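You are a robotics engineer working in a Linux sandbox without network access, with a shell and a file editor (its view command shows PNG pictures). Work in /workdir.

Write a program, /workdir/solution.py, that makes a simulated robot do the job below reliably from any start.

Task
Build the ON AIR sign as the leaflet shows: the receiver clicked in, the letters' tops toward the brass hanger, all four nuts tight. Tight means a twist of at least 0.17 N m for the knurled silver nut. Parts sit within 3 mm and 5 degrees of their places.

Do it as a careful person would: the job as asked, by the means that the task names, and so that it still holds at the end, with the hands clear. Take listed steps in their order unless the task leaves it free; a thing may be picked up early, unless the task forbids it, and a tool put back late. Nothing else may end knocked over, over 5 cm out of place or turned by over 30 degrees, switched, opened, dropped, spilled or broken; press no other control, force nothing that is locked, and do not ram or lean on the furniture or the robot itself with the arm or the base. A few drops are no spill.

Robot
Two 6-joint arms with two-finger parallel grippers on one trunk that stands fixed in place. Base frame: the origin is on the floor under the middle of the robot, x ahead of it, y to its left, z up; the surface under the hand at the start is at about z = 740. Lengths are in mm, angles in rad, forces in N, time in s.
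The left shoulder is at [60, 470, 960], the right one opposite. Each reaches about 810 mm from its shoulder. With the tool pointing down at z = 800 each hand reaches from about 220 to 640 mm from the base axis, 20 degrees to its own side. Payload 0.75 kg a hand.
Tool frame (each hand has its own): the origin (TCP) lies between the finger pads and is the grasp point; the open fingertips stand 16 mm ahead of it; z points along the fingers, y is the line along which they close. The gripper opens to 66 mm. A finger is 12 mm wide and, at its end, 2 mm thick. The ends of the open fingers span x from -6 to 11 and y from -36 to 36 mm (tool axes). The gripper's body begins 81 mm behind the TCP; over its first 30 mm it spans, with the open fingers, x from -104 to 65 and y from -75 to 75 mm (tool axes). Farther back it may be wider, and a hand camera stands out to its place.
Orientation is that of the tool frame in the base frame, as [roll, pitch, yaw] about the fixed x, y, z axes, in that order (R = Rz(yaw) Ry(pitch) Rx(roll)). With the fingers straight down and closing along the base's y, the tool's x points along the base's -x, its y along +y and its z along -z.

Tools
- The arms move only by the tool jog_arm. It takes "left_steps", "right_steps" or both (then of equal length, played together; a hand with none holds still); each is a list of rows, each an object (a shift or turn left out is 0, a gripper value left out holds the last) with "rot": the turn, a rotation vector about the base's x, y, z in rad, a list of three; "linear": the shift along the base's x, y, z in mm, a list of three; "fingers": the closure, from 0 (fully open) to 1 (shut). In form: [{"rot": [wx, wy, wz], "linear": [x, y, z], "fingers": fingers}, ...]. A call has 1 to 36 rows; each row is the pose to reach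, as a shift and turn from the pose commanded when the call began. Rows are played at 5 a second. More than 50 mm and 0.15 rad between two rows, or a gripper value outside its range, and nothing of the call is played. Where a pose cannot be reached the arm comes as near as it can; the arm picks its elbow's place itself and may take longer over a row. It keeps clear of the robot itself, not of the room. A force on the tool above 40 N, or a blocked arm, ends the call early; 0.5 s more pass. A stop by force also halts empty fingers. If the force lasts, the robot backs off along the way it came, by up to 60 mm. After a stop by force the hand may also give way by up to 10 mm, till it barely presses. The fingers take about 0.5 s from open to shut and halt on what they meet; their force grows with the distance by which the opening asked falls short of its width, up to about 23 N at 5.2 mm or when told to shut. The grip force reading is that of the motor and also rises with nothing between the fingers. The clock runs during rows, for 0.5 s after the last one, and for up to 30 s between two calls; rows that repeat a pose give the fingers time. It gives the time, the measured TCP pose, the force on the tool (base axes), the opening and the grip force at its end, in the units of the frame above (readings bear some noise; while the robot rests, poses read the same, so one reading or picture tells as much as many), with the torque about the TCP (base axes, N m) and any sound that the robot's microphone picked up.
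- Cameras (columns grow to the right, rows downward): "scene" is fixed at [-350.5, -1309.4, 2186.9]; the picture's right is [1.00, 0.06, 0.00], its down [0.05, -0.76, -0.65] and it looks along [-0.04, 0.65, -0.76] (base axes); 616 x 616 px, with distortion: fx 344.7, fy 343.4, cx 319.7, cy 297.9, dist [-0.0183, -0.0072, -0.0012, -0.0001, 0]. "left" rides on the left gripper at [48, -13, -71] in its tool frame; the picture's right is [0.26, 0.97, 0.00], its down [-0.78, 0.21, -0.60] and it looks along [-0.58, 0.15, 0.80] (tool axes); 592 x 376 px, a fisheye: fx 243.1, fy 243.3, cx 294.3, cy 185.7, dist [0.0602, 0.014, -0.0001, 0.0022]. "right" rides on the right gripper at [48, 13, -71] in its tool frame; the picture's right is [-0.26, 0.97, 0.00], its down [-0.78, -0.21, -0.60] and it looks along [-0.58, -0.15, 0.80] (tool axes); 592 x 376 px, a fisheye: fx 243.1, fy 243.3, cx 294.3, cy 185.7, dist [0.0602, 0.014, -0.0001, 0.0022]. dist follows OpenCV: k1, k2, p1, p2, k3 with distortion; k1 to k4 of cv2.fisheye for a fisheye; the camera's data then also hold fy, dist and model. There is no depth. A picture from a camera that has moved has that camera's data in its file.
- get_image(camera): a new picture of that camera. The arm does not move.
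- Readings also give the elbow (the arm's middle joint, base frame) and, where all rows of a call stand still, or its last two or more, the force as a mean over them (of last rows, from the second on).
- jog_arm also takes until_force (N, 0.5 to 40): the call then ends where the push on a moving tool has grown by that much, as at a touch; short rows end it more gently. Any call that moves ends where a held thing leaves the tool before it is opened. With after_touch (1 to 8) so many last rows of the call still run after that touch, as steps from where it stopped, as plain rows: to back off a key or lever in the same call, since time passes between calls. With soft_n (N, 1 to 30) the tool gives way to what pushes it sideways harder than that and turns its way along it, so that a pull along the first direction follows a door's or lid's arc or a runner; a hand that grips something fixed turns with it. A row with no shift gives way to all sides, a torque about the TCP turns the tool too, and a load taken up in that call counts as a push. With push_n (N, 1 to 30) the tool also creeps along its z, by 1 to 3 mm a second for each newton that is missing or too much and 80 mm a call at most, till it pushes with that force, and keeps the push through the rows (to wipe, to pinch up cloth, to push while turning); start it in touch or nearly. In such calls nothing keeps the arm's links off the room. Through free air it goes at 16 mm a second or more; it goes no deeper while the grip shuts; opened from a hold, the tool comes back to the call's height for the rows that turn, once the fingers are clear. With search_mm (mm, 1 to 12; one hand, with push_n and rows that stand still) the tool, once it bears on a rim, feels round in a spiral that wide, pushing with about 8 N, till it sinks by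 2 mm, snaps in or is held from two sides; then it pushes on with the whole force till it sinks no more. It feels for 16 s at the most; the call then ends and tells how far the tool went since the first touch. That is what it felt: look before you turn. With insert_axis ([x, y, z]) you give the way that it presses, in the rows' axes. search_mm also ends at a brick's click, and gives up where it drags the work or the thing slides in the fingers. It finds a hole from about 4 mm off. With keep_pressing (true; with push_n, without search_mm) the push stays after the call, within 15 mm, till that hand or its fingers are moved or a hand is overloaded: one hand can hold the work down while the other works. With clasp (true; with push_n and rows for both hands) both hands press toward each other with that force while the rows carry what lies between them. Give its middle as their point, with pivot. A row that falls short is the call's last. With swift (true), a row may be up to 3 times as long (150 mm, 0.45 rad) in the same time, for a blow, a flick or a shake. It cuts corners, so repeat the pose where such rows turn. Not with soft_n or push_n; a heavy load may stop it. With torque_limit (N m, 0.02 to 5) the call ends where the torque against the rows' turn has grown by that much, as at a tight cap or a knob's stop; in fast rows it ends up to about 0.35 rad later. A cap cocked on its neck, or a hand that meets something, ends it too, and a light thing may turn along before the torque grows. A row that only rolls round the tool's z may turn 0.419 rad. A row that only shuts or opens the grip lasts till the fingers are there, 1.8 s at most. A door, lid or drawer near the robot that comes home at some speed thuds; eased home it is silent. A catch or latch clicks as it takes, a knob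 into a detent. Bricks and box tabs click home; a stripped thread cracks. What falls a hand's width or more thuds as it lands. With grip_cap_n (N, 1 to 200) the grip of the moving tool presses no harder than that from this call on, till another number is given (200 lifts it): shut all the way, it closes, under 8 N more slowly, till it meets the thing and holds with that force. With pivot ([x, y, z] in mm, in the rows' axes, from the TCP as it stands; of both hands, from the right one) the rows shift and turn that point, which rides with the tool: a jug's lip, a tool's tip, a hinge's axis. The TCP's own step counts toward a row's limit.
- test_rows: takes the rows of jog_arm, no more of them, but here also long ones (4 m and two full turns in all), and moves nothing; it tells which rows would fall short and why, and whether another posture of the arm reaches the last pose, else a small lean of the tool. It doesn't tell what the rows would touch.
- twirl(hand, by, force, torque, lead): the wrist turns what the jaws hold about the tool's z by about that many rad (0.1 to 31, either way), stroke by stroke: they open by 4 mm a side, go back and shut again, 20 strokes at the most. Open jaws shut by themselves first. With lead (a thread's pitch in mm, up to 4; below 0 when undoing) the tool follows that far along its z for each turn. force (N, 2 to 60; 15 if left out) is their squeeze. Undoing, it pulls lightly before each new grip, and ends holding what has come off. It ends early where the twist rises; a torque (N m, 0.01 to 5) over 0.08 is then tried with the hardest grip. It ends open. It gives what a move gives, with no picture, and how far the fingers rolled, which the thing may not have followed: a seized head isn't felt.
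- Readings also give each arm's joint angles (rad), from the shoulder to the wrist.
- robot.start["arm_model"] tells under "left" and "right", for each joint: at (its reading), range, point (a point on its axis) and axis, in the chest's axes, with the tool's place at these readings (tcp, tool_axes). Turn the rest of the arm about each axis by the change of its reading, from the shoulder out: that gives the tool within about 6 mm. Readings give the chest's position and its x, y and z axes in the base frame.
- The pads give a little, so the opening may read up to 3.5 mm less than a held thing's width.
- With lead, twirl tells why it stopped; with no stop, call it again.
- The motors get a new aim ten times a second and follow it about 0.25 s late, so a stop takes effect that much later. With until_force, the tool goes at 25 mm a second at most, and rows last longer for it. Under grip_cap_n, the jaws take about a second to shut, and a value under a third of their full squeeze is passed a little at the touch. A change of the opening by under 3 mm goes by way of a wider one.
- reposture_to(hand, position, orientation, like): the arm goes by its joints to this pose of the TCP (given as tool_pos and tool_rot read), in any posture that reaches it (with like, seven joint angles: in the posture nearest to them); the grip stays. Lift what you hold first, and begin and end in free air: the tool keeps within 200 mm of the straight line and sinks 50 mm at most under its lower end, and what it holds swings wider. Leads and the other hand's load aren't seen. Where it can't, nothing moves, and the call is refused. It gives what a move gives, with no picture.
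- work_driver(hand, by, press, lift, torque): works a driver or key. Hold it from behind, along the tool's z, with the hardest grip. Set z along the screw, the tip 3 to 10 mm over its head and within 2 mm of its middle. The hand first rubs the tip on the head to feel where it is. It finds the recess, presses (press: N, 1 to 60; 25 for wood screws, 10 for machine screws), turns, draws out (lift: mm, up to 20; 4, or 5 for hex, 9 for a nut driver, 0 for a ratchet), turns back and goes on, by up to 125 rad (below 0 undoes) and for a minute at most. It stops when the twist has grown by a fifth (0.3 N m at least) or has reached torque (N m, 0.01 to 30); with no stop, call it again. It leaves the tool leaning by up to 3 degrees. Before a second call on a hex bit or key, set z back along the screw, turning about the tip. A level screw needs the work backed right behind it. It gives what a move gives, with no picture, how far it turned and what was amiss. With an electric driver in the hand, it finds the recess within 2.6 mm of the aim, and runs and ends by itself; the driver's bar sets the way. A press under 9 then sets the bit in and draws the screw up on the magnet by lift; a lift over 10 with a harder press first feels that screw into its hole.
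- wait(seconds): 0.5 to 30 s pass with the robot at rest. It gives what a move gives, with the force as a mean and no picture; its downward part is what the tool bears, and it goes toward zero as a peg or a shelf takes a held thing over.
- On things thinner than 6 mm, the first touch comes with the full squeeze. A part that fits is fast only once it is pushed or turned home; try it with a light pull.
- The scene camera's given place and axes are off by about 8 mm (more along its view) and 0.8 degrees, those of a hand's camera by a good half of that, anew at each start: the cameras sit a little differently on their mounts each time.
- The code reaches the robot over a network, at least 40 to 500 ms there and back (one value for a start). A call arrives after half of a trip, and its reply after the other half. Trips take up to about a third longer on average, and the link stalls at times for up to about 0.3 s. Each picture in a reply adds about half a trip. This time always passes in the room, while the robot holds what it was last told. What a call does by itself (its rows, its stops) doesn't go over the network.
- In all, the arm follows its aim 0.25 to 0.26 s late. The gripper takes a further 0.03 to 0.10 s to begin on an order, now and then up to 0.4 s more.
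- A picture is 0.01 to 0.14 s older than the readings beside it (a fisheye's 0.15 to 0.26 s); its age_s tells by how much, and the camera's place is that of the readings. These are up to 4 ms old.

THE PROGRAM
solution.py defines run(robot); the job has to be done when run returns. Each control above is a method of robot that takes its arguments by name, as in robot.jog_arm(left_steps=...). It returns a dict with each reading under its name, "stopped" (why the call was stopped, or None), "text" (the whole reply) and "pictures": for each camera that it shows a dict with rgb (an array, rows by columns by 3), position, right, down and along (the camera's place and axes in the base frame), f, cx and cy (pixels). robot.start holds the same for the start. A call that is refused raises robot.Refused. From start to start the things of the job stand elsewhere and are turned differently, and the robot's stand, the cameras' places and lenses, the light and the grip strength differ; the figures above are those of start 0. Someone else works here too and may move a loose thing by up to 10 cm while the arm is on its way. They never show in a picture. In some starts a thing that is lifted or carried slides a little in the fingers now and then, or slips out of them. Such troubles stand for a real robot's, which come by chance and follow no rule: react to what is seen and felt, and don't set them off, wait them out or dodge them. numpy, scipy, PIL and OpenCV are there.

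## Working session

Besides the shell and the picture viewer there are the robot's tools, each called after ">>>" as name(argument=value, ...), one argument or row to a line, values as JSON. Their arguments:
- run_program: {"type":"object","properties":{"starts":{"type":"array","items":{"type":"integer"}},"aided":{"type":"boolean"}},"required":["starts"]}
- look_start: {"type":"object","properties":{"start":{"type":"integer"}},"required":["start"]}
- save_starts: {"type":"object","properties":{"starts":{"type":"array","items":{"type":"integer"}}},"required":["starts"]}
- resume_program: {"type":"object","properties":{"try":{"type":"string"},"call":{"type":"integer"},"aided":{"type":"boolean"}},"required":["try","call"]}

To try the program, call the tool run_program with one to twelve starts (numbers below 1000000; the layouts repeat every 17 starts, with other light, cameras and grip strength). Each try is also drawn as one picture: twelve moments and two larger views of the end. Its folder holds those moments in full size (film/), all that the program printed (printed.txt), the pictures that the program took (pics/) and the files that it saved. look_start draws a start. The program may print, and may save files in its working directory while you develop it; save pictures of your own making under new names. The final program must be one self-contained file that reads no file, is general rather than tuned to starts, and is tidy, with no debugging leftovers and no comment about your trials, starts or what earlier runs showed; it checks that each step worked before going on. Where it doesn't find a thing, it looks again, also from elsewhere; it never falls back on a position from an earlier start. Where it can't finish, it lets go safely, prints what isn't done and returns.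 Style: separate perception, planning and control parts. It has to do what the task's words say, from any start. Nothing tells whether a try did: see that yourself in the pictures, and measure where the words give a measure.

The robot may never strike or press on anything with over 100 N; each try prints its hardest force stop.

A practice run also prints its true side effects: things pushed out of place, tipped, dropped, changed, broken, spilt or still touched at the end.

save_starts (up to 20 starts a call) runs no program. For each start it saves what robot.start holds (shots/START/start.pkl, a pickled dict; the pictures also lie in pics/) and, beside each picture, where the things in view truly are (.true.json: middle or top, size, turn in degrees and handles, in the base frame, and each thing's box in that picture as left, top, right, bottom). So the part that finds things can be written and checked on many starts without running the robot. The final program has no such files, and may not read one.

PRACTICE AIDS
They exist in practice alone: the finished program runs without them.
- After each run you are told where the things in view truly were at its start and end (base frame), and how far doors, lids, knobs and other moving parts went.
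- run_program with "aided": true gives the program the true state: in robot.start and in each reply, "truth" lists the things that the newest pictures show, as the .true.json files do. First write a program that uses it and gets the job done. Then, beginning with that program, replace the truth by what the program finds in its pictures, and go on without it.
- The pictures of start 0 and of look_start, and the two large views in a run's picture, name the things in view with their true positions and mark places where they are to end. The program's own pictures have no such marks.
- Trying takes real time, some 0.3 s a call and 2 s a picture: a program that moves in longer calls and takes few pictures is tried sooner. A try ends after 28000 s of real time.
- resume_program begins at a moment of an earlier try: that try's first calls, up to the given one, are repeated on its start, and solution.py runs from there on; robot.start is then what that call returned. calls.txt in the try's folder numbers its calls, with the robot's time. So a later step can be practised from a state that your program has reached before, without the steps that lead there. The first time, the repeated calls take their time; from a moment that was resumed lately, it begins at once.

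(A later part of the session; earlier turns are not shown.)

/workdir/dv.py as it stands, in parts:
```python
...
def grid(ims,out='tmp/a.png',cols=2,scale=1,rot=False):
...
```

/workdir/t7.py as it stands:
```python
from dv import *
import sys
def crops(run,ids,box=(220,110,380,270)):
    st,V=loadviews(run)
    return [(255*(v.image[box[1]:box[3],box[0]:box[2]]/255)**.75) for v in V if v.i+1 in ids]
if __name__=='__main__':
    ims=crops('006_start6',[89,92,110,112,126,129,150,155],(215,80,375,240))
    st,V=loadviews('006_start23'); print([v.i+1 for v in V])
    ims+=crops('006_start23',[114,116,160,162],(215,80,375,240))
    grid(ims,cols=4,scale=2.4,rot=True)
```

```bash
cd /workdir && for s in 6 23; do echo == $s; grep -h "TRIAL\|LEFT\|twirl\| jog \|grip" runs/007_start$s/trace.txt | cut -c1-330; done
```

```text
== 6
52 grip 22.80 33.10
66 TRIAL receiver right 1 aim [1.27 0.33] yaw -0.28 h 3.0 sank 3.5 3.7 end [1.54 0.3 ] Fz 0.00 board [ 0.2  -0.05] slip [-0.08  0.05 -0.07] [ 0.03 -0.06 -0.04]
83 TRIAL receiver right 2 aim [-0.41  1.52] yaw 0.19 h 2.7 sank 1.9 2.0 end [1.27 3.2 ] Fz 1.50 board [-1.3   0.98] slip [-0.03 -0.09  0.04] [ 0.02 -0.16 -0.19]
109 TRIAL receiver right 3 aim [0.05 1.29] yaw -0.40 h 3.7 sank 1.6 1.9 end [0.08 1.34] Fz 1.80 board [-0.11 -0.43] slip [-0.23  0.2  -0.43] [-0.27  0.42  0.19]
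140 TRIAL receiver right 3 aim [1.48 1.99] yaw -0.01 h 2.4 sank 4.7 4.7 end [1.54 0.37] Fz 0.20 board [-0.09 -0.26] slip [-0.06  0.04 -0.05] [-0.06 -0.07  0.05]
169 TRIAL receiver right 3 aim [-0.98  0.23] yaw 0.23 h 4.7 sank 0.9 1.2 end [-1.88 -1.  ] Fz 2.00 board [-0.1   0.08] slip [-0.01 -0.03  0.  ] [ 0.06 -0.05  0.01]
200 TRIAL receiver right 3 aim [1.39 0.56] yaw 0.09 h 1.5 sank 2.6 2.7 end [1.34 0.46] Fz 0.50 board [-0.19  0.12] slip [-0.07  0.04 -0.09] [-0.05  0.   -0.03]
209 TRIAL receiver right 1 aim [0.19 0.36] yaw -0.13 h 2.8 sank 4.0 4.1 end [1.4  0.05] Fz -0.70 board [-0.64  0.27] slip [-0.06  0.04 -0.04] [-0.09 -0.04 -0.06]
237 TRIAL receiver right 3 aim [0.3  0.72] yaw 0.01 h 1.4 sank 3.9 4.2 end [1.48 0.37] Fz 1.20 board [-0.34  0.08] slip [-0.06  0.03 -0.02] [-0.08 -0.15 -0.08]
238 jog right {'push_n': 8} [385.06 -42.2  776.92] [-3.3, -5.2, 12.1] 22.80 heard: snap
238 LEFT 8 -0.43
240 jog right {'push_n': 16} [385.17 -42.11 776.8 ] [-6.0, -9.2, 18.1] 22.80 
240 LEFT 16 -0.54
242 jog right {'push_n': 28} [385.37 -41.91 776.6 ] [-12.4, -17.1, 30.7] 22.80 
242 LEFT 28 -0.74
244 jog right {} [386.81 -40.1  776.61] [6.9, 9.7, 1.7] 28.90 stops so far: 1, the hardest at 40 N | stopped in row 1 (right hand): the force on the tool passed its limit at 40 N (the readings are from after the stop); the commanded pose is now the measured one
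255 grip 17.90 33.20
267 TRIAL long right 1 aim [-1.02 -0.21] yaw 0.00 h 2.6 sank 5.5 5.9 end [-1.1   0.09] Fz -1.10 board [ 0.67 -0.41] slip [ 0.05  0.02 -0.09] [ 0.08 -0.19 -0.  ]
290 TRIAL long right 3 aim [-1.63 -1.03] yaw -0.38 h 2.8 sank 4.6 4.5 end [-1.11  0.32] Fz -0.70 board [ 0.04 -0.18] slip [-0.05  0.07  0.08] [-0.15 -0.09 -0.  ]
317 TRIAL long right 3 aim [0.05 0.25] yaw -0.35 h 2.7 sank 4.7 5.2 end [-1.03  0.62] Fz -1.00 board [-0.08  0.13] slip [ 0.11 -0.04 -0.13] [ 0.1   0.04 -0.  ]
330 TRIAL long right 2 aim [0.48 1.46] yaw -0.46 h 3.6 sank 5.1 5.6 end [-0.69  0.83] Fz -1.10 board [ 0.34 -0.17] slip [ 0.15  0.01 -0.25] [-0.01 -0.08  0.  ]
355 TRIAL long right 3 aim [0.73 0.14] yaw -0.12 h 3.2 sank 5.6 5.8 end [-0.62  0.67] Fz -0.10 board [-0.1  -0.05] slip [ 0.11  0.02 -0.16] [-0.08  0.1  -0.  ]
368 TRIAL long right 2 aim [ 1.19 -1.11] yaw 0.33 h 3.9 sank -0.9 -0.7 end [ 1.97 -1.82] Fz 2.70 board [0.49 0.24] slip [ 0.04  0.   -0.09] [-0.02  0.01 -0.  ]
378 TRIAL long right 2 aim [-0.52  0.49] yaw 0.12 h 3.4 sank 5.5 6.0 end [-0.91  0.35] Fz 0.60 board [-0.2   0.09] slip [ 0.16 -0.   -0.2 ] [-0.16  0.01  0.  ]
399 TRIAL long right 3 aim [-0.02  0.39] yaw -0.15 h 2.5 sank 4.4 4.7 end [-0.83  0.72] Fz -0.70 board [-0.42  0.87] slip [ 0.13 -0.01 -0.2 ] [-0.03  0.04  0.  ]
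414 grip 17.30 32.80
449 TRIAL short left 3 aim [-1.73  1.09] yaw -0.05 h 4.9 sank 25.5 25.7 end [-9.21 -6.32] Fz 2.30 board [-0.04  0.2 ] slip [0. 0. 0.] [0. 0. 0.]
473 TRIAL short left 3 aim [-0.13  2.02] yaw 0.01 h 2.3 sank 4.6 4.4 end [-1.57 -0.47] Fz 1.00 board [0.29 0.18] slip [0. 0. 0.] [0. 0. 0.]
504 TRIAL short left 3 aim [1.42 2.09] yaw 0.71 h 2.4 sank 2.1 1.7 end [-3.7   2.34] Fz 2.80 board [0.12 0.11] slip [0. 0. 0.] [0. 0. 0.]
532 TRIAL short left 3 aim [-0.71 -0.3 ] yaw -0.37 h 2.7 sank 3.9 4.0 end [-1.87 -0.95] Fz -0.10 board [-0.36 -0.26] slip [0. 0. 0.] [0. 0. 0.]
562 TRIAL short left 3 aim [-0.55  0.8 ] yaw 0.16 h 3.6 sank 4.3 4.0 end [-1.73 -0.31] Fz 2.70 board [0.14 0.12] slip [0. 0. 0.] [0. 0. 0.]
593 TRIAL short left 3 aim [-1.38  0.8 ] yaw 0.33 h 2.6 sank 3.8 3.6 end [-3.44 -0.59] Fz 2.80 board [-0.18 -0.04] slip [0. 0. 0.] [0. 0. 0.]
619 TRIAL short left 3 aim [-1.04 -3.36] yaw 0.19 h 0.0 sank 2.1 2.0 end [-4.06 -2.96] Fz 0.80 board [-0.48 -0.2 ] slip [0. 0. 0.] [0. 0. 0.]
650 TRIAL short left 3 aim [-0.48  0.13] yaw -0.18 h 2.4 sank 3.7 3.7 end [-2.06 -0.56] Fz 1.00 board [-0.18 -0.34] slip [0. 0. 0.] [0. 0. 0.]
663 grip 23.80 32.50
691 TRIAL nut right 3 aim [ 0.49 -0.26] yaw -0.55 h 1.9 sank 1.1 0.9 end [ 0.14 -0.  ] Fz 4.20 board [-0.19  0.18] slip [ 0.3   0.29 -0.06] [-0.18  0.44 -0.  ]
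714 TRIAL nut right 3 aim [0.48 0.88] yaw -0.06 h 2.8 sank 0.7 1.3 end [ 0.02 -0.15] Fz 3.10 board [ 1.5  -1.01] slip [ 0.37  0.19 -0.32] [-0.47  0.69  0.  ]
745 TRIAL nut right 3 aim [ 0.38 -0.38] yaw 0.08 h 1.9 sank 0.8 0.7 end [ 0.39 -0.05] Fz 3.10 board [-0.23  0.04] slip [ 0.12 -0.19 -0.05] [0.13 0.09 0.  ]
767 TRIAL nut right 3 aim [-0.69  0.2 ] yaw -0.43 h 2.8 sank 0.5 0.6 end [ 0.52 -0.18] Fz 4.70 board [ 0.23 -0.36] slip [ 0.1  -0.25  0.01] [ 0.11  0.23 -0.  ]
788 TRIAL nut right 3 aim [-0.01 -0.22] yaw -0.73 h 4.1 sank 0.3 0.5 end [0.05 0.  ] Fz 2.10 board [-0.12 -0.15] slip [ 0.07  0.07 -0.05] [-0.09  0.2  -0.  ]
789 jog right {'push_n': 5} [ 357.72 -133.2   825.76] [-1.2, -1.9, 11.2] 23.80 stops so far: 1, the hardest at 40 N
789 LEFT 5.38
791 twirl {'by': 20, 'lead': 1.0, 'torque': 0.25} [ 356.91 -135.94  820.72] stops so far: 1, the hardest at 40 N | fingers rolled: 5.114 | strokes: 5 | stopped: the arm has no room for the strokes
791 LEFT 0.34
793 twirl {'by': 20, 'lead': 1.0, 'torque': 0.25} [ 356.71 -135.45  793.89] stops so far: 1, the hardest at 40 N | fingers rolled: 0.628 | strokes: 2 | stopped: the grip shut on nothing
793 LEFT -26.49
795 twirl {'by': 20, 'lead': 1.0, 'torque': 0.25} [ 356.72 -135.19  793.76] stops so far: 1, the hardest at 40 N | fingers rolled: 0.0 | strokes: 0 | stopped: the jaws are shut, and hold nothing
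795 LEFT -26.62
== 23
49 grip 22.90 33.00
59 TRIAL receiver right 1 aim [0.66 0.3 ] yaw -0.04 h 3.8 sank 3.4 3.5 end [1.8  0.39] Fz 1.00 board [-0.17  0.01] slip [-0.23  0.19 -0.4 ] [-0.17  0.22  0.07]
63 TRIAL receiver right 0 aim [ 0.88 -0.51] yaw 0.04 h 2.7 sank -0.8 -0.9 end [-0.03 -2.3 ] Fz 6.10 board [0.1  0.27] slip [-0.02  0.01  0.  ] [ 0.06 -0.07 -0.03]
88 TRIAL receiver right 3 aim [-0.55 -0.56] yaw -0.27 h 3.8 sank -1.3 -1.3 end [-1.28 -1.58] Fz 2.40 board [ 0.03 -0.11] slip [-0.04  0.03 -0.02] [-0.06  0.   -0.04]
104 TRIAL receiver right 2 aim [-0.26 -0.19] yaw -0.02 h 3.8 sank -0.0 -0.4 end [-0.68 -0.46] Fz 1.60 board [ 0.6 -0.8] slip [-0.    0.03  0.03] [ 0.11 -0.08 -0.13]
133 TRIAL receiver right 3 aim [2.18 1.82] yaw 0.09 h 1.4 sank 0.2 0.3 end [0.33 1.59] Fz 1.60 board [ 1.95 -0.53] slip [-0.04  0.01 -0.02] [-0.06 -0.01  0.01]
144 TRIAL receiver right 1 aim [1.04 0.61] yaw -0.10 h 3.2 sank 3.4 3.4 end [1.95 0.45] Fz -0.20 board [-0.   -0.17] slip [-0.12  0.1  -0.17] [-0.11  0.1   0.07]
162 TRIAL receiver right 2 aim [0.09 0.27] yaw -0.15 h 3.8 sank 0.5 0.3 end [-0.23  0.09] Fz 5.40 board [-1.41  0.23] slip [-0.05  0.04 -0.08] [0.06 0.03 0.01]
191 TRIAL receiver right 3 aim [-0.46  0.  ] yaw -0.28 h 5.3 sank -0.3 -0.2 end [-1.26 -0.42] Fz 2.90 board [0.03 0.27] slip [-0.04  0.03 -0.03] [-0.02 -0.03 -0.09]
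192 jog right {'push_n': 8} [387.53 -36.64 782.58] [-4.1, -4.6, 9.6] 22.90 
192 LEFT 8 5.64
194 jog right {'push_n': 16} [386.98 -34.65 781.36] [-3.8, -5.6, 16.8] 22.90 
194 LEFT 16 4.42
196 jog right {'push_n': 28} [386.7  -33.34 780.27] [4.1, 5.1, 3.7] 22.90 stops so far: 1, the hardest at 40 N | stopped in row 8 (right hand): the force on the tool passed its limit at 40 N (the readings are from after the stop); the commanded pose is now the measured one
196 LEFT 28 3.33
209 grip 17.70 32.70
224 TRIAL long right 1 aim [1.34 1.57] yaw -0.57 h 3.1 sank 0.0 -0.1 end [1.83 0.99] Fz 5.90 board [0.12 0.16] slip [ 0.    0.01 -0.02] [-0.06 -0.06  0.  ]
252 TRIAL long right 3 aim [-0.06  0.57] yaw 0.28 h 2.9 sank 4.7 5.0 end [-0.82  0.67] Fz -0.50 board [-0.01  0.23] slip [ 0.05 -0.03 -0.08] [-0.1   0.02  0.  ]
263 TRIAL long right 1 aim [ 0.76 -1.29] yaw 0.41 h 4.0 sank -0.1 -0.2 end [ 1.17 -1.73] Fz 6.40 board [-0.04 -0.01] slip [-0.01  0.    0.03] [-0.01 -0.15  0.  ]
289 TRIAL long right 3 aim [ 1.9  -1.04] yaw -0.48 h 3.1 sank -0.1 -0.2 end [ 2.99 -1.81] Fz 5.70 board [-0.11 -0.09] slip [-0.1   0.05  0.07] [ 0.15 -0.09  0.  ]
309 TRIAL long right 3 aim [ 1.66 -1.1 ] yaw -1.00 h 2.6 sank -0.3 -0.5 end [ 2.4  -1.49] Fz 5.90 board [0.17 0.28] slip [-0.05  0.01  0.07] [ 0.09 -0.07  0.  ]
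323 TRIAL long right 2 aim [-1.44 -1.7 ] yaw 0.25 h 3.8 sank -0.3 -0.5 end [-0.34 -2.2 ] Fz 6.50 board [-0.1   0.17] slip [ 0.05  0.   -0.06] [0.08 0.04 0.  ]
341 TRIAL long right 2 aim [ 1.62 -0.12] yaw -0.53 h 2.0 sank 4.9 4.1 end [0.35 0.85] Fz -1.40 board [ 0.  -0.1] slip [-0.48 -0.03  0.24] [-0.   -0.64 -0.  ]
348 TRIAL long right 1 aim [0.08 0.08] yaw -0.59 h 2.5 sank 3.1 3.0 end [-0.67  0.86] Fz -0.10 board [ 0.13 -0.15] slip [-0.01 -0.01 -0.08] [ 0.07 -0.29 -0.  ]
349 jog right {'push_n': 10, 'search_mm': 4} [ 354.64 -131.64  779.04] [0.5, -4.0, 9.3] 17.20 the right tool went since the first touch: [0.4, 0.3, -1.4] | stops so far: 1, the hardest at 40 N
364 grip 17.40 32.80
393 TRIAL short left 3 aim [ 3.85 -0.19] yaw 0.09 h 0.7 sank 6.7 6.2 end [ 1.71 -0.86] Fz -0.10 board [0.16 0.08] slip [-0.05 -0.01  0.06] [0.04 0.03 0.  ]
424 TRIAL short left 3 aim [0.03 0.57] yaw -0.33 h 3.9 sank -3.5 -4.3 end [-0.39  3.48] Fz 14.00 board [0.11 0.12] slip [ 0.06 -0.11  0.23] [0.07 0.4  0.  ]
442 TRIAL short left 2 aim [ 0.98 -1.53] yaw 0.44 h 2.9 sank 2.5 2.5 end [ 1.66 -1.37] Fz 0.60 board [-0.5  -0.63] slip [ 0.02 -0.01 -0.04] [-0.02  0.01 -0.  ]
466 TRIAL short left 3 aim [-0.22 -1.4 ] yaw -0.60 h 3.7 sank -3.6 -4.0 end [-0.71  0.62] Fz 8.20 board [-0.02 -0.14] slip [-0.   -0.01 -0.  ] [ 0.05  0.04 -0.  ]
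497 TRIAL short left 3 aim [-0.01  1.2 ] yaw -0.09 h 4.2 sank -3.6 -3.8 end [-1.04  3.21] Fz 15.20 board [0.21 0.33] slip [-0.07 -0.02  0.27] [ 0.3   0.31 -0.  ]
528 TRIAL short left 3 aim [ 1.3  -0.23] yaw -0.00 h 4.0 sank -3.7 -4.3 end [0.74 2.65] Fz 12.10 board [-1.23 -0.58] slip [ 0.01 -0.04 -0.02] [ 0.06 -0.01 -0.  ]
559 TRIAL short left 3 aim [-0.7  -0.87] yaw -0.75 h 4.3 sank -3.8 -4.0 end [-1.85  0.93] Fz 14.70 board [0.19 0.09] slip [-0.18  0.04  0.36] [0.15 0.1  0.  ]
577 TRIAL short left 3 aim [0.24 0.22] yaw -0.59 h 4.0 sank -2.7 -3.3 end [-0.84  1.84] Fz 17.70 board [0.38 0.42] slip [ 0.93 -0.53  0.34] [ 2.44  5.02 -0.  ]
578 jog left {'push_n': 10, 'search_mm': 4} [328.28  29.13 830.82] [1.3, -4.2, 11.6] 17.20 the left tool went since the first touch: [0.5, -0.7, 0.0] | stops so far: 1, the hardest at 40 N
579 jog left {} [335.05  24.37 827.31] [-2.4, 3.9, 1.1] 17.20 stops so far: 2, the hardest at 53 N | stopped in row 9 (left hand): the force on the tool passed its limit at 53 N (the readings are from after the stop); the commanded pose is now the measured one
594 grip 23.90 33.80
621 TRIAL nut right 3 aim [0.18 0.83] yaw -0.11 h 3.0 sank 1.4 1.3 end [-0.01  0.1 ] Fz 4.00 board [0.18 0.14] slip [ 0.37  0.18 -0.22] [-0.5   0.89 -0.  ]
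635 TRIAL nut right 2 aim [-1.47  0.66] yaw -0.77 h 4.0 sank 1.3 1.2 end [ 0.15 -0.05] Fz 4.30 board [ 0.31 -0.14] slip [ 0.08 -0.05  0.03] [-0.07  0.18 -0.  ]
661 TRIAL nut right 3 aim [-0.03 -1.15] yaw -0.43 h 3.1 sank 1.2 1.4 end [-0.04 -0.07] Fz 4.00 board [-0.48 -0.82] slip [0.84 0.46 0.12] [-0.03 -0.1  -0.  ]
690 TRIAL nut right 3 aim [ 0.89 -0.55] yaw 0.07 h 5.0 sank 1.0 1.6 end [-0.07  0.07] Fz 2.70 board [-0.19 -1.13] slip [2.01 1.32 0.04] [-0.22  0.03  0.  ]
697 TRIAL nut right 1 aim [0.18 0.15] yaw 0.35 h 2.9 sank 1.6 1.2 end [0.19 0.02] Fz 2.00 board [-0.61  0.42] slip [ 0.48  0.4  -0.01] [-0.44  0.21 -0.  ]
698 jog right {'push_n': 5} [ 355.76 -130.21  825.59] [-0.1, -2.1, 12.3] 23.40 stops so far: 2, the hardest at 53 N
698 LEFT 4.33
700 twirl {'by': 20, 'lead': 1.0, 'torque': 0.25} [ 355.55 -129.38  797.02] stops so far: 2, the hardest at 53 N | fingers rolled: 5.114 | strokes: 5
700 LEFT -24.24
702 twirl {'by': 20, 'lead': 1.0, 'torque': 0.25} [ 355.06 -129.01  796.49] stops so far: 2, the hardest at 53 N | fingers rolled: 0.0 | strokes: 0 | stopped: the jaws are shut, and hold nothing
702 LEFT -24.76
704 twirl {'by': 20, 'lead': 1.0, 'torque': 0.25} [ 355.44 -130.25  796.76] stops so far: 2, the hardest at 53 N | fingers rolled: 0.0 | strokes: 0 | stopped: the jaws are shut, and hold nothing
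704 LEFT -24.50
```

```bash
cd /workdir && for s in 40 57; do echo == $s; grep -h "TRIAL\|LEFT\|twirl\| jog \|grip" runs/007_start$s/trace.txt | sed 's/ slip.*//; s/stops so far[^|]*//' | cut -c1-230; done; python - <<'E'
from t7 import *
ims=crops('007_start6',[788,790,792,794,796,800],(170,40,420,290))+crops('007_start23',[697,699,701,703,705,709],(170,40,420,290))
grid(ims,cols=4,scale=1.5,rot=True)
E
```

```text
== 40
51 grip 22.90 32.50
78 TRIAL receiver right 3 aim [-0.5  -0.23] yaw 0.12 h 5.8 sank 5.3 4.9 end [ 1.   -0.18] Fz -0.80 board [ 0.11 -0.55]
105 TRIAL receiver right 3 aim [ 1.14 -0.14] yaw 0.27 h 3.0 sank 5.4 5.1 end [ 1.19 -0.  ] Fz -0.70 board [-0.2  -0.15]
122 TRIAL receiver right 3 aim [ 1.05 -1.32] yaw 0.11 h 3.2 sank 3.2 3.0 end [1.49 0.16] Fz 0.00 board [-0.08 -0.22]
150 TRIAL receiver right 3 aim [ 1.44 -0.08] yaw 0.05 h 2.5 sank 2.2 2.1 end [3.25 0.95] Fz 2.10 board [-0.44 -0.12]
177 TRIAL receiver right 3 aim [-1.5   1.62] yaw -0.28 h 4.4 sank -2.5 -3.7 end [-2.66  0.04] Fz 11.30 board [-0.11 -0.12]
185 TRIAL receiver right 1 aim [-0.55  1.1 ] yaw -0.23 h 4.0 sank -3.3 -3.6 end [-1.3  0.6] Fz 12.30 board [-0.08  0.24]
216 TRIAL receiver right 3 aim [-0.71  0.65] yaw 0.03 h 3.8 sank -3.3 -3.4 end [-2.24  0.15] Fz 18.70 board [-0.02  0.23]
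237 TRIAL receiver right 3 aim [-0.06  0.26] yaw -0.16 h 3.7 sank -3.3 -3.4 end [-1.2  -0.29] Fz 19.60 board [-0.17  0.27]
238 jog right {'push_n': 8} [388.29 -35.23 784.33] [-14.2, -8.3, 11.2] 22.90 
238 LEFT 8 9.63
240 jog right {'push_n': 16} [388.58 -35.51 784.14] [-10.8, -1.4, 17.3] 22.90 
240 LEFT 16 9.44
242 jog right {'push_n': 28} [388.8  -34.62 783.13] [-11.5, -1.0, 28.5] 22.90 
242 LEFT 28 8.43
244 jog right {} [392.02 -36.02 775.6 ] [-3.5, -5.7, 2.4] 34.80 | stopped in row 1 (right hand): the force on the tool passed its limit at 40 N (the readings are from after the stop); the commanded pose is now the measured one
258 grip 17.70 32.50
272 TRIAL long right 1 aim [-0.38  1.88] yaw -0.30 h 2.6 sank 5.1 5.1 end [-0.49  1.  ] Fz 0.00 board [ 0.14 -0.17]
303 TRIAL long right 3 aim [ 2.44 -1.56] yaw 0.04 h 2.5 sank -0.8 -0.8 end [ 2.36 -2.08] Fz 4.00 board [-0.19 -0.22]
328 TRIAL long right 3 aim [-0.01 -1.39] yaw -0.30 h 3.3 sank -0.5 -0.6 end [ 1.39 -1.83] Fz 6.90 board [-0.01  0.32]
346 TRIAL long right 2 aim [0.05 0.71] yaw -0.02 h 2.5 sank 5.8 5.8 end [-0.47  0.72] Fz -1.50 board [ 0.04 -0.09]
377 TRIAL long right 3 aim [ 2.86 -0.33] yaw -0.30 h 5.1 sank -0.5 -0.8 end [ 3.8  -0.73] Fz 7.70 board [0.21 0.02]
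387 TRIAL long right 1 aim [ 0.49 -0.69] yaw -0.00 h 3.5 sank -0.9 -0.7 end [ 1.94 -1.72] Fz 7.40 board [-0.21  0.12]
403 TRIAL long right 2 aim [-1.17  1.66] yaw -0.93 h 2.5 sank 3.5 4.1 end [-0.48  0.81] Fz -0.80 board [ 0.27 -0.16]
427 TRIAL long right 3 aim [-0.01 -0.46] yaw -0.21 h 4.0 sank -0.7 -0.6 end [ 0.97 -1.92] Fz 6.50 board [ 0.14 -0.  ]
428 jog right {'push_n': 10, 'search_mm': 4} [ 350.58 -135.48  780.33] [-1.6, -1.4, 0.9] 17.70 the right tool went since the first touch: [-1.8, -4.0, -55.6] | | stopped in row 3 (right hand): it sank and bears again, or is held f
442 grip 17.40 33.40
476 TRIAL short left 3 aim [1.73 1.37] yaw 0.42 h 4.6 sank -4.3 -4.2 end [1.48 3.7 ] Fz 10.10 board [0.27 0.11]
507 TRIAL short left 3 aim [ 1.17 -0.95] yaw -0.17 h 4.5 sank -2.1 -2.8 end [-0.01  0.58] Fz 14.70 board [0.26 0.32]
535 TRIAL short left 3 aim [-0.48  2.24] yaw -1.02 h 5.4 sank -3.0 -3.2 end [-2.14  3.13] Fz 11.60 board [0.29 0.24]
562 TRIAL short left 3 aim [3.45 0.07] yaw -0.33 h 0.6 sank 7.0 6.9 end [ 3.06 -0.88] Fz -0.50 board [-0.02 -0.01]
591 TRIAL short left 3 aim [ 2.68 -1.12] yaw -0.60 h 2.0 sank 8.2 8.2 end [ 3.3  -0.94] Fz 0.40 board [-1.35 -1.1 ]
622 TRIAL short left 3 aim [1.58 0.68] yaw -1.10 h 3.5 sank -3.3 -3.3 end [-0.33  2.18] Fz 11.80 board [-0.23  0.44]
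640 TRIAL short left 2 aim [ 1.32 -1.09] yaw -0.85 h 2.0 sank 2.4 2.8 end [ 2.13 -0.39] Fz 0.50 board [-0.8  -0.45]
665 TRIAL short left 3 aim [ 2.77 -0.76] yaw 0.11 h 2.1 sank 8.5 8.6 end [ 3.22 -0.74] Fz 0.10 board [-1.03 -1.  ]
680 grip 23.80 32.70
698 TRIAL nut right 3 aim [-0.92  0.56] yaw -0.70 h 4.2 sank 1.2 1.2 end [-0.01  0.16] Fz 3.20 board [-0.01 -0.28]
706 TRIAL nut right 1 aim [-0.77 -1.21] yaw -0.47 h 2.3 sank 0.6 0.5 end [0.24 0.01] Fz 2.40 board [-0.73 -0.34]
729 TRIAL nut right 3 aim [-1.26 -0.93] yaw -0.25 h 2.8 sank 0.9 0.7 end [0.24 0.03] Fz 3.90 board [-0.29 -0.64]
739 TRIAL nut right 1 aim [ 1.48 -0.06] yaw -0.76 h 3.3 sank 1.3 0.8 end [0.2  0.02] Fz 3.30 board [0.17 0.18]
765 TRIAL nut right 3 aim [-2.24  0.97] yaw -0.15 h 3.2 sank 1.1 1.1 end [ 0.06 -0.  ] Fz 1.80 board [ 1.36 -1.46]
766 jog right {'push_n': 5} [ 349.55 -130.11  824.88] [-3.0, -1.9, 11.9] 23.20 
766 LEFT 4.80
768 twirl {'by': 20, 'lead': 1.0, 'torque': 0.25} [ 348.8  -131.14  793.88] | fingers rolled: 6.423 | strokes: 3 | stopped: the grip shut on nothing
768 LEFT -26.19
770 twirl {'by': 20, 'lead': 1.0, 'torque': 0.25} [ 348.68 -131.02  793.54] | fingers rolled: 0.0 | strokes: 0 | stopped: the jaws are shut, and hold nothing
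770 LEFT -26.53
772 twirl {'by': 20, 'lead': 1.0, 'torque': 0.25} [ 350.49 -129.56  780.45] | fingers rolled: 0.576 | strokes: 4
772 LEFT -39.63
== 57
52 grip 22.80 32.50
82 TRIAL receiver right 3 aim [-0.66 -0.9 ] yaw -0.17 h 0.6 sank 4.3 4.6 end [0.23 0.07] Fz 1.20 board [ 0.92 -0.16]
108 TRIAL receiver right 3 aim [-1.25  0.26] yaw 0.07 h 4.6 sank 1.6 1.6 end [-1.75 -0.75] Fz 3.00 board [-0.07 -0.12]
135 TRIAL receiver right 3 aim [ 1.81 -0.92] yaw -0.08 h 2.7 sank 1.9 2.0 end [ 2.7  -0.89] Fz 0.90 board [ 0.4  -0.22]
162 TRIAL receiver right 3 aim [0.12 0.78] yaw -0.33 h 3.9 sank 3.2 2.2 end [1.96 0.78] Fz 0.40 board [-0.5  -0.63]
191 TRIAL receiver right 3 aim [-0.11  1.14] yaw -0.27 h 4.1 sank 3.5 3.7 end [1.07 0.26] Fz 0.40 board [ 0.04 -0.14]
213 TRIAL receiver right 3 aim [-0.23  0.84] yaw -0.29 h 3.8 sank 1.9 1.7 end [2.05 1.42] Fz 1.50 board [ 0.17 -0.5 ]
241 TRIAL receiver right 3 aim [-1.34 -0.57] yaw 0.19 h 1.7 sank 4.5 4.7 end [ 0.62 -0.58] Fz -0.70 board [ 0.25 -0.15]
272 TRIAL receiver right 3 aim [1.02 1.28] yaw -0.03 h 3.0 sank 2.6 2.6 end [1.97 0.88] Fz 0.80 board [ 0.04 -0.25]
273 jog right {'push_n': 8} [387.05 -41.88 777.54] [-2.4, -3.4, 12.9] 22.80 heard: snap
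273 LEFT 8 -1.30
275 jog right {'push_n': 16} [387.05 -41.88 777.34] [-4.7, -5.2, 17.8] 22.80 
275 LEFT 16 -1.50
277 jog right {'push_n': 28} [387.25 -41.78 777.14] [-11.2, -14.7, 30.7] 22.80 
277 LEFT 28 -1.70
279 jog right {} [388.48 -40.9  776.92] [2.8, 3.5, 1.7] 26.40 heard: pop | | stopped in row 1 (right hand): the force on the tool passed its limit at 40 N (the readings are from after the stop); the commanded pose is now the measu
295 grip 17.80 32.60
328 TRIAL long right 3 aim [ 0.55 -0.14] yaw -0.38 h 3.4 sank -0.4 0.0 end [ 1.92 -1.23] Fz 5.90 board [ 0.35 -0.89]
351 TRIAL long right 3 aim [-0.44  0.67] yaw -0.75 h 3.8 sank 5.7 5.8 end [-0.69  0.45] Fz -1.10 board [0.13 0.19]
365 TRIAL long right 2 aim [ 0.98 -1.67] yaw 0.23 h 2.8 sank 0.0 0.1 end [ 2.05 -1.74] Fz 5.00 board [ 0.07 -0.2 ]
394 TRIAL long right 3 aim [ 1.94 -1.25] yaw -0.01 h 3.1 sank -0.3 -0.1 end [ 3.05 -1.31] Fz 5.30 board [-0.42  0.09]
421 TRIAL long right 3 aim [1.41 1.31] yaw -0.65 h 3.7 sank 5.4 5.2 end [-0.12  1.09] Fz -0.90 board [ 0.21 -0.01]
432 TRIAL long right 1 aim [0.55 1.4 ] yaw -0.98 h 3.4 sank 3.4 3.4 end [-0.18  1.03] Fz -0.60 board [ 0.31 -0.27]
463 TRIAL long right 3 aim [ 0.32 -1.19] yaw 0.85 h 2.8 sank -0.2 -0.1 end [ 1.4  -1.93] Fz 7.20 board [0.01 0.03]
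494 TRIAL long right 3 aim [-1.78  1.41] yaw 0.22 h 3.7 sank 4.4 4.4 end [-0.6   0.71] Fz 0.80 board [ 0.16 -0.31]
509 grip 17.20 32.90
543 TRIAL short left 3 aim [ 0.52 -1.18] yaw -0.60 h 3.6 sank -3.5 -3.7 end [ 0.64 -0.27] Fz 6.10 board [-0.23 -0.26]
574 TRIAL short left 3 aim [ 0.4  -0.24] yaw 0.02 h 3.8 sank -3.4 -3.2 end [ 0.5  -0.35] Fz 7.90 board [-1.97  0.92]
601 TRIAL short left 3 aim [-0.92 -1.37] yaw -0.70 h 3.7 sank -3.3 -3.8 end [-0.75 -0.95] Fz 11.70 board [-0.05 -0.09]
605 TRIAL short left 0 aim [-1.02 -0.82] yaw -0.81 h 3.9 sank -3.4 -3.6 end [0.77 2.55] Fz 12.60 board [0.12 0.1 ]
636 TRIAL short left 3 aim [-0.75  0.43] yaw 0.88 h 3.9 sank -3.4 -3.7 end [-0.48  1.34] Fz 8.80 board [-0.47 -0.15]
663 TRIAL short left 3 aim [2.2  0.67] yaw 0.57 h -0.1 sank 10.5 10.5 end [ 1.93 -1.01] Fz -2.20 board [-1.45 -0.74]
693 TRIAL short left 3 aim [0.12 0.44] yaw 0.39 h 3.6 sank -3.5 -3.9 end [0.   0.12] Fz 13.30 board [ 0.05 -0.13]
724 TRIAL short left 3 aim [0.21 0.37] yaw 0.51 h 3.8 sank -3.6 -3.7 end [0.29 0.32] Fz 17.70 board [ 0.05 -0.13]
725 jog left {'push_n': 10, 'search_mm': 4} [330.89  42.62 778.54] [-1.8, 2.4, 1.5] 17.20 the left tool went since the first touch: [4.4, 2.9, -54.5] | | stopped in row 3 (left hand): it sank and bears again, or is held from two s
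739 grip 23.40 32.90
768 TRIAL nut right 3 aim [-0.35 -0.28] yaw -0.09 h 3.7 sank 1.8 1.4 end [-0.11  0.65] Fz 3.50 board [-0.42 -1.12]
797 TRIAL nut right 3 aim [ 2.93 -0.02] yaw -0.04 h 3.9 sank 0.2 0.4 end [ 3.45 -0.49] Fz 5.20 board [-0.13  0.04]
826 TRIAL nut right 3 aim [-0.01  0.29] yaw 0.70 h 3.9 sank 1.1 1.3 end [0.07 0.13] Fz 1.10 board [0.09 0.4 ]
857 TRIAL nut right 3 aim [ 0.92 -0.63] yaw -0.54 h 3.5 sank -0.0 -0.3 end [ 2.35 -1.2 ] Fz 6.20 board [ 0.23 -0.16]
878 TRIAL nut right 3 aim [0.18 0.25] yaw -0.91 h 3.0 sank 0.9 0.9 end [0.33 0.18] Fz 2.60 board [-0.09 -0.47]
879 jog right {'push_n': 5} [ 353.65 -125.65  825.59] [-2.2, -4.5, 12.3] 23.20 
879 LEFT 5.25
881 twirl {'by': 20, 'lead': 1.0, 'torque': 0.25} [ 350.38 -126.56  792.48] | fingers rolled: 5.184 | strokes: 4 | stopped: the grip shut on nothing
881 LEFT -27.86
883 twirl {'by': 20, 'lead': 1.0, 'torque': 0.25} [ 348.2  -128.14  794.6 ] | fingers rolled: 0.262 | strokes: 3 | stopped: the arm has no room for the strokes
883 LEFT -25.74
885 twirl {'by': 20, 'lead': 1.0, 'torque': 0.25} [ 352.84 -126.17  775.64] | fingers rolled: 3.857 | strokes: 4
885 LEFT -44.70
```

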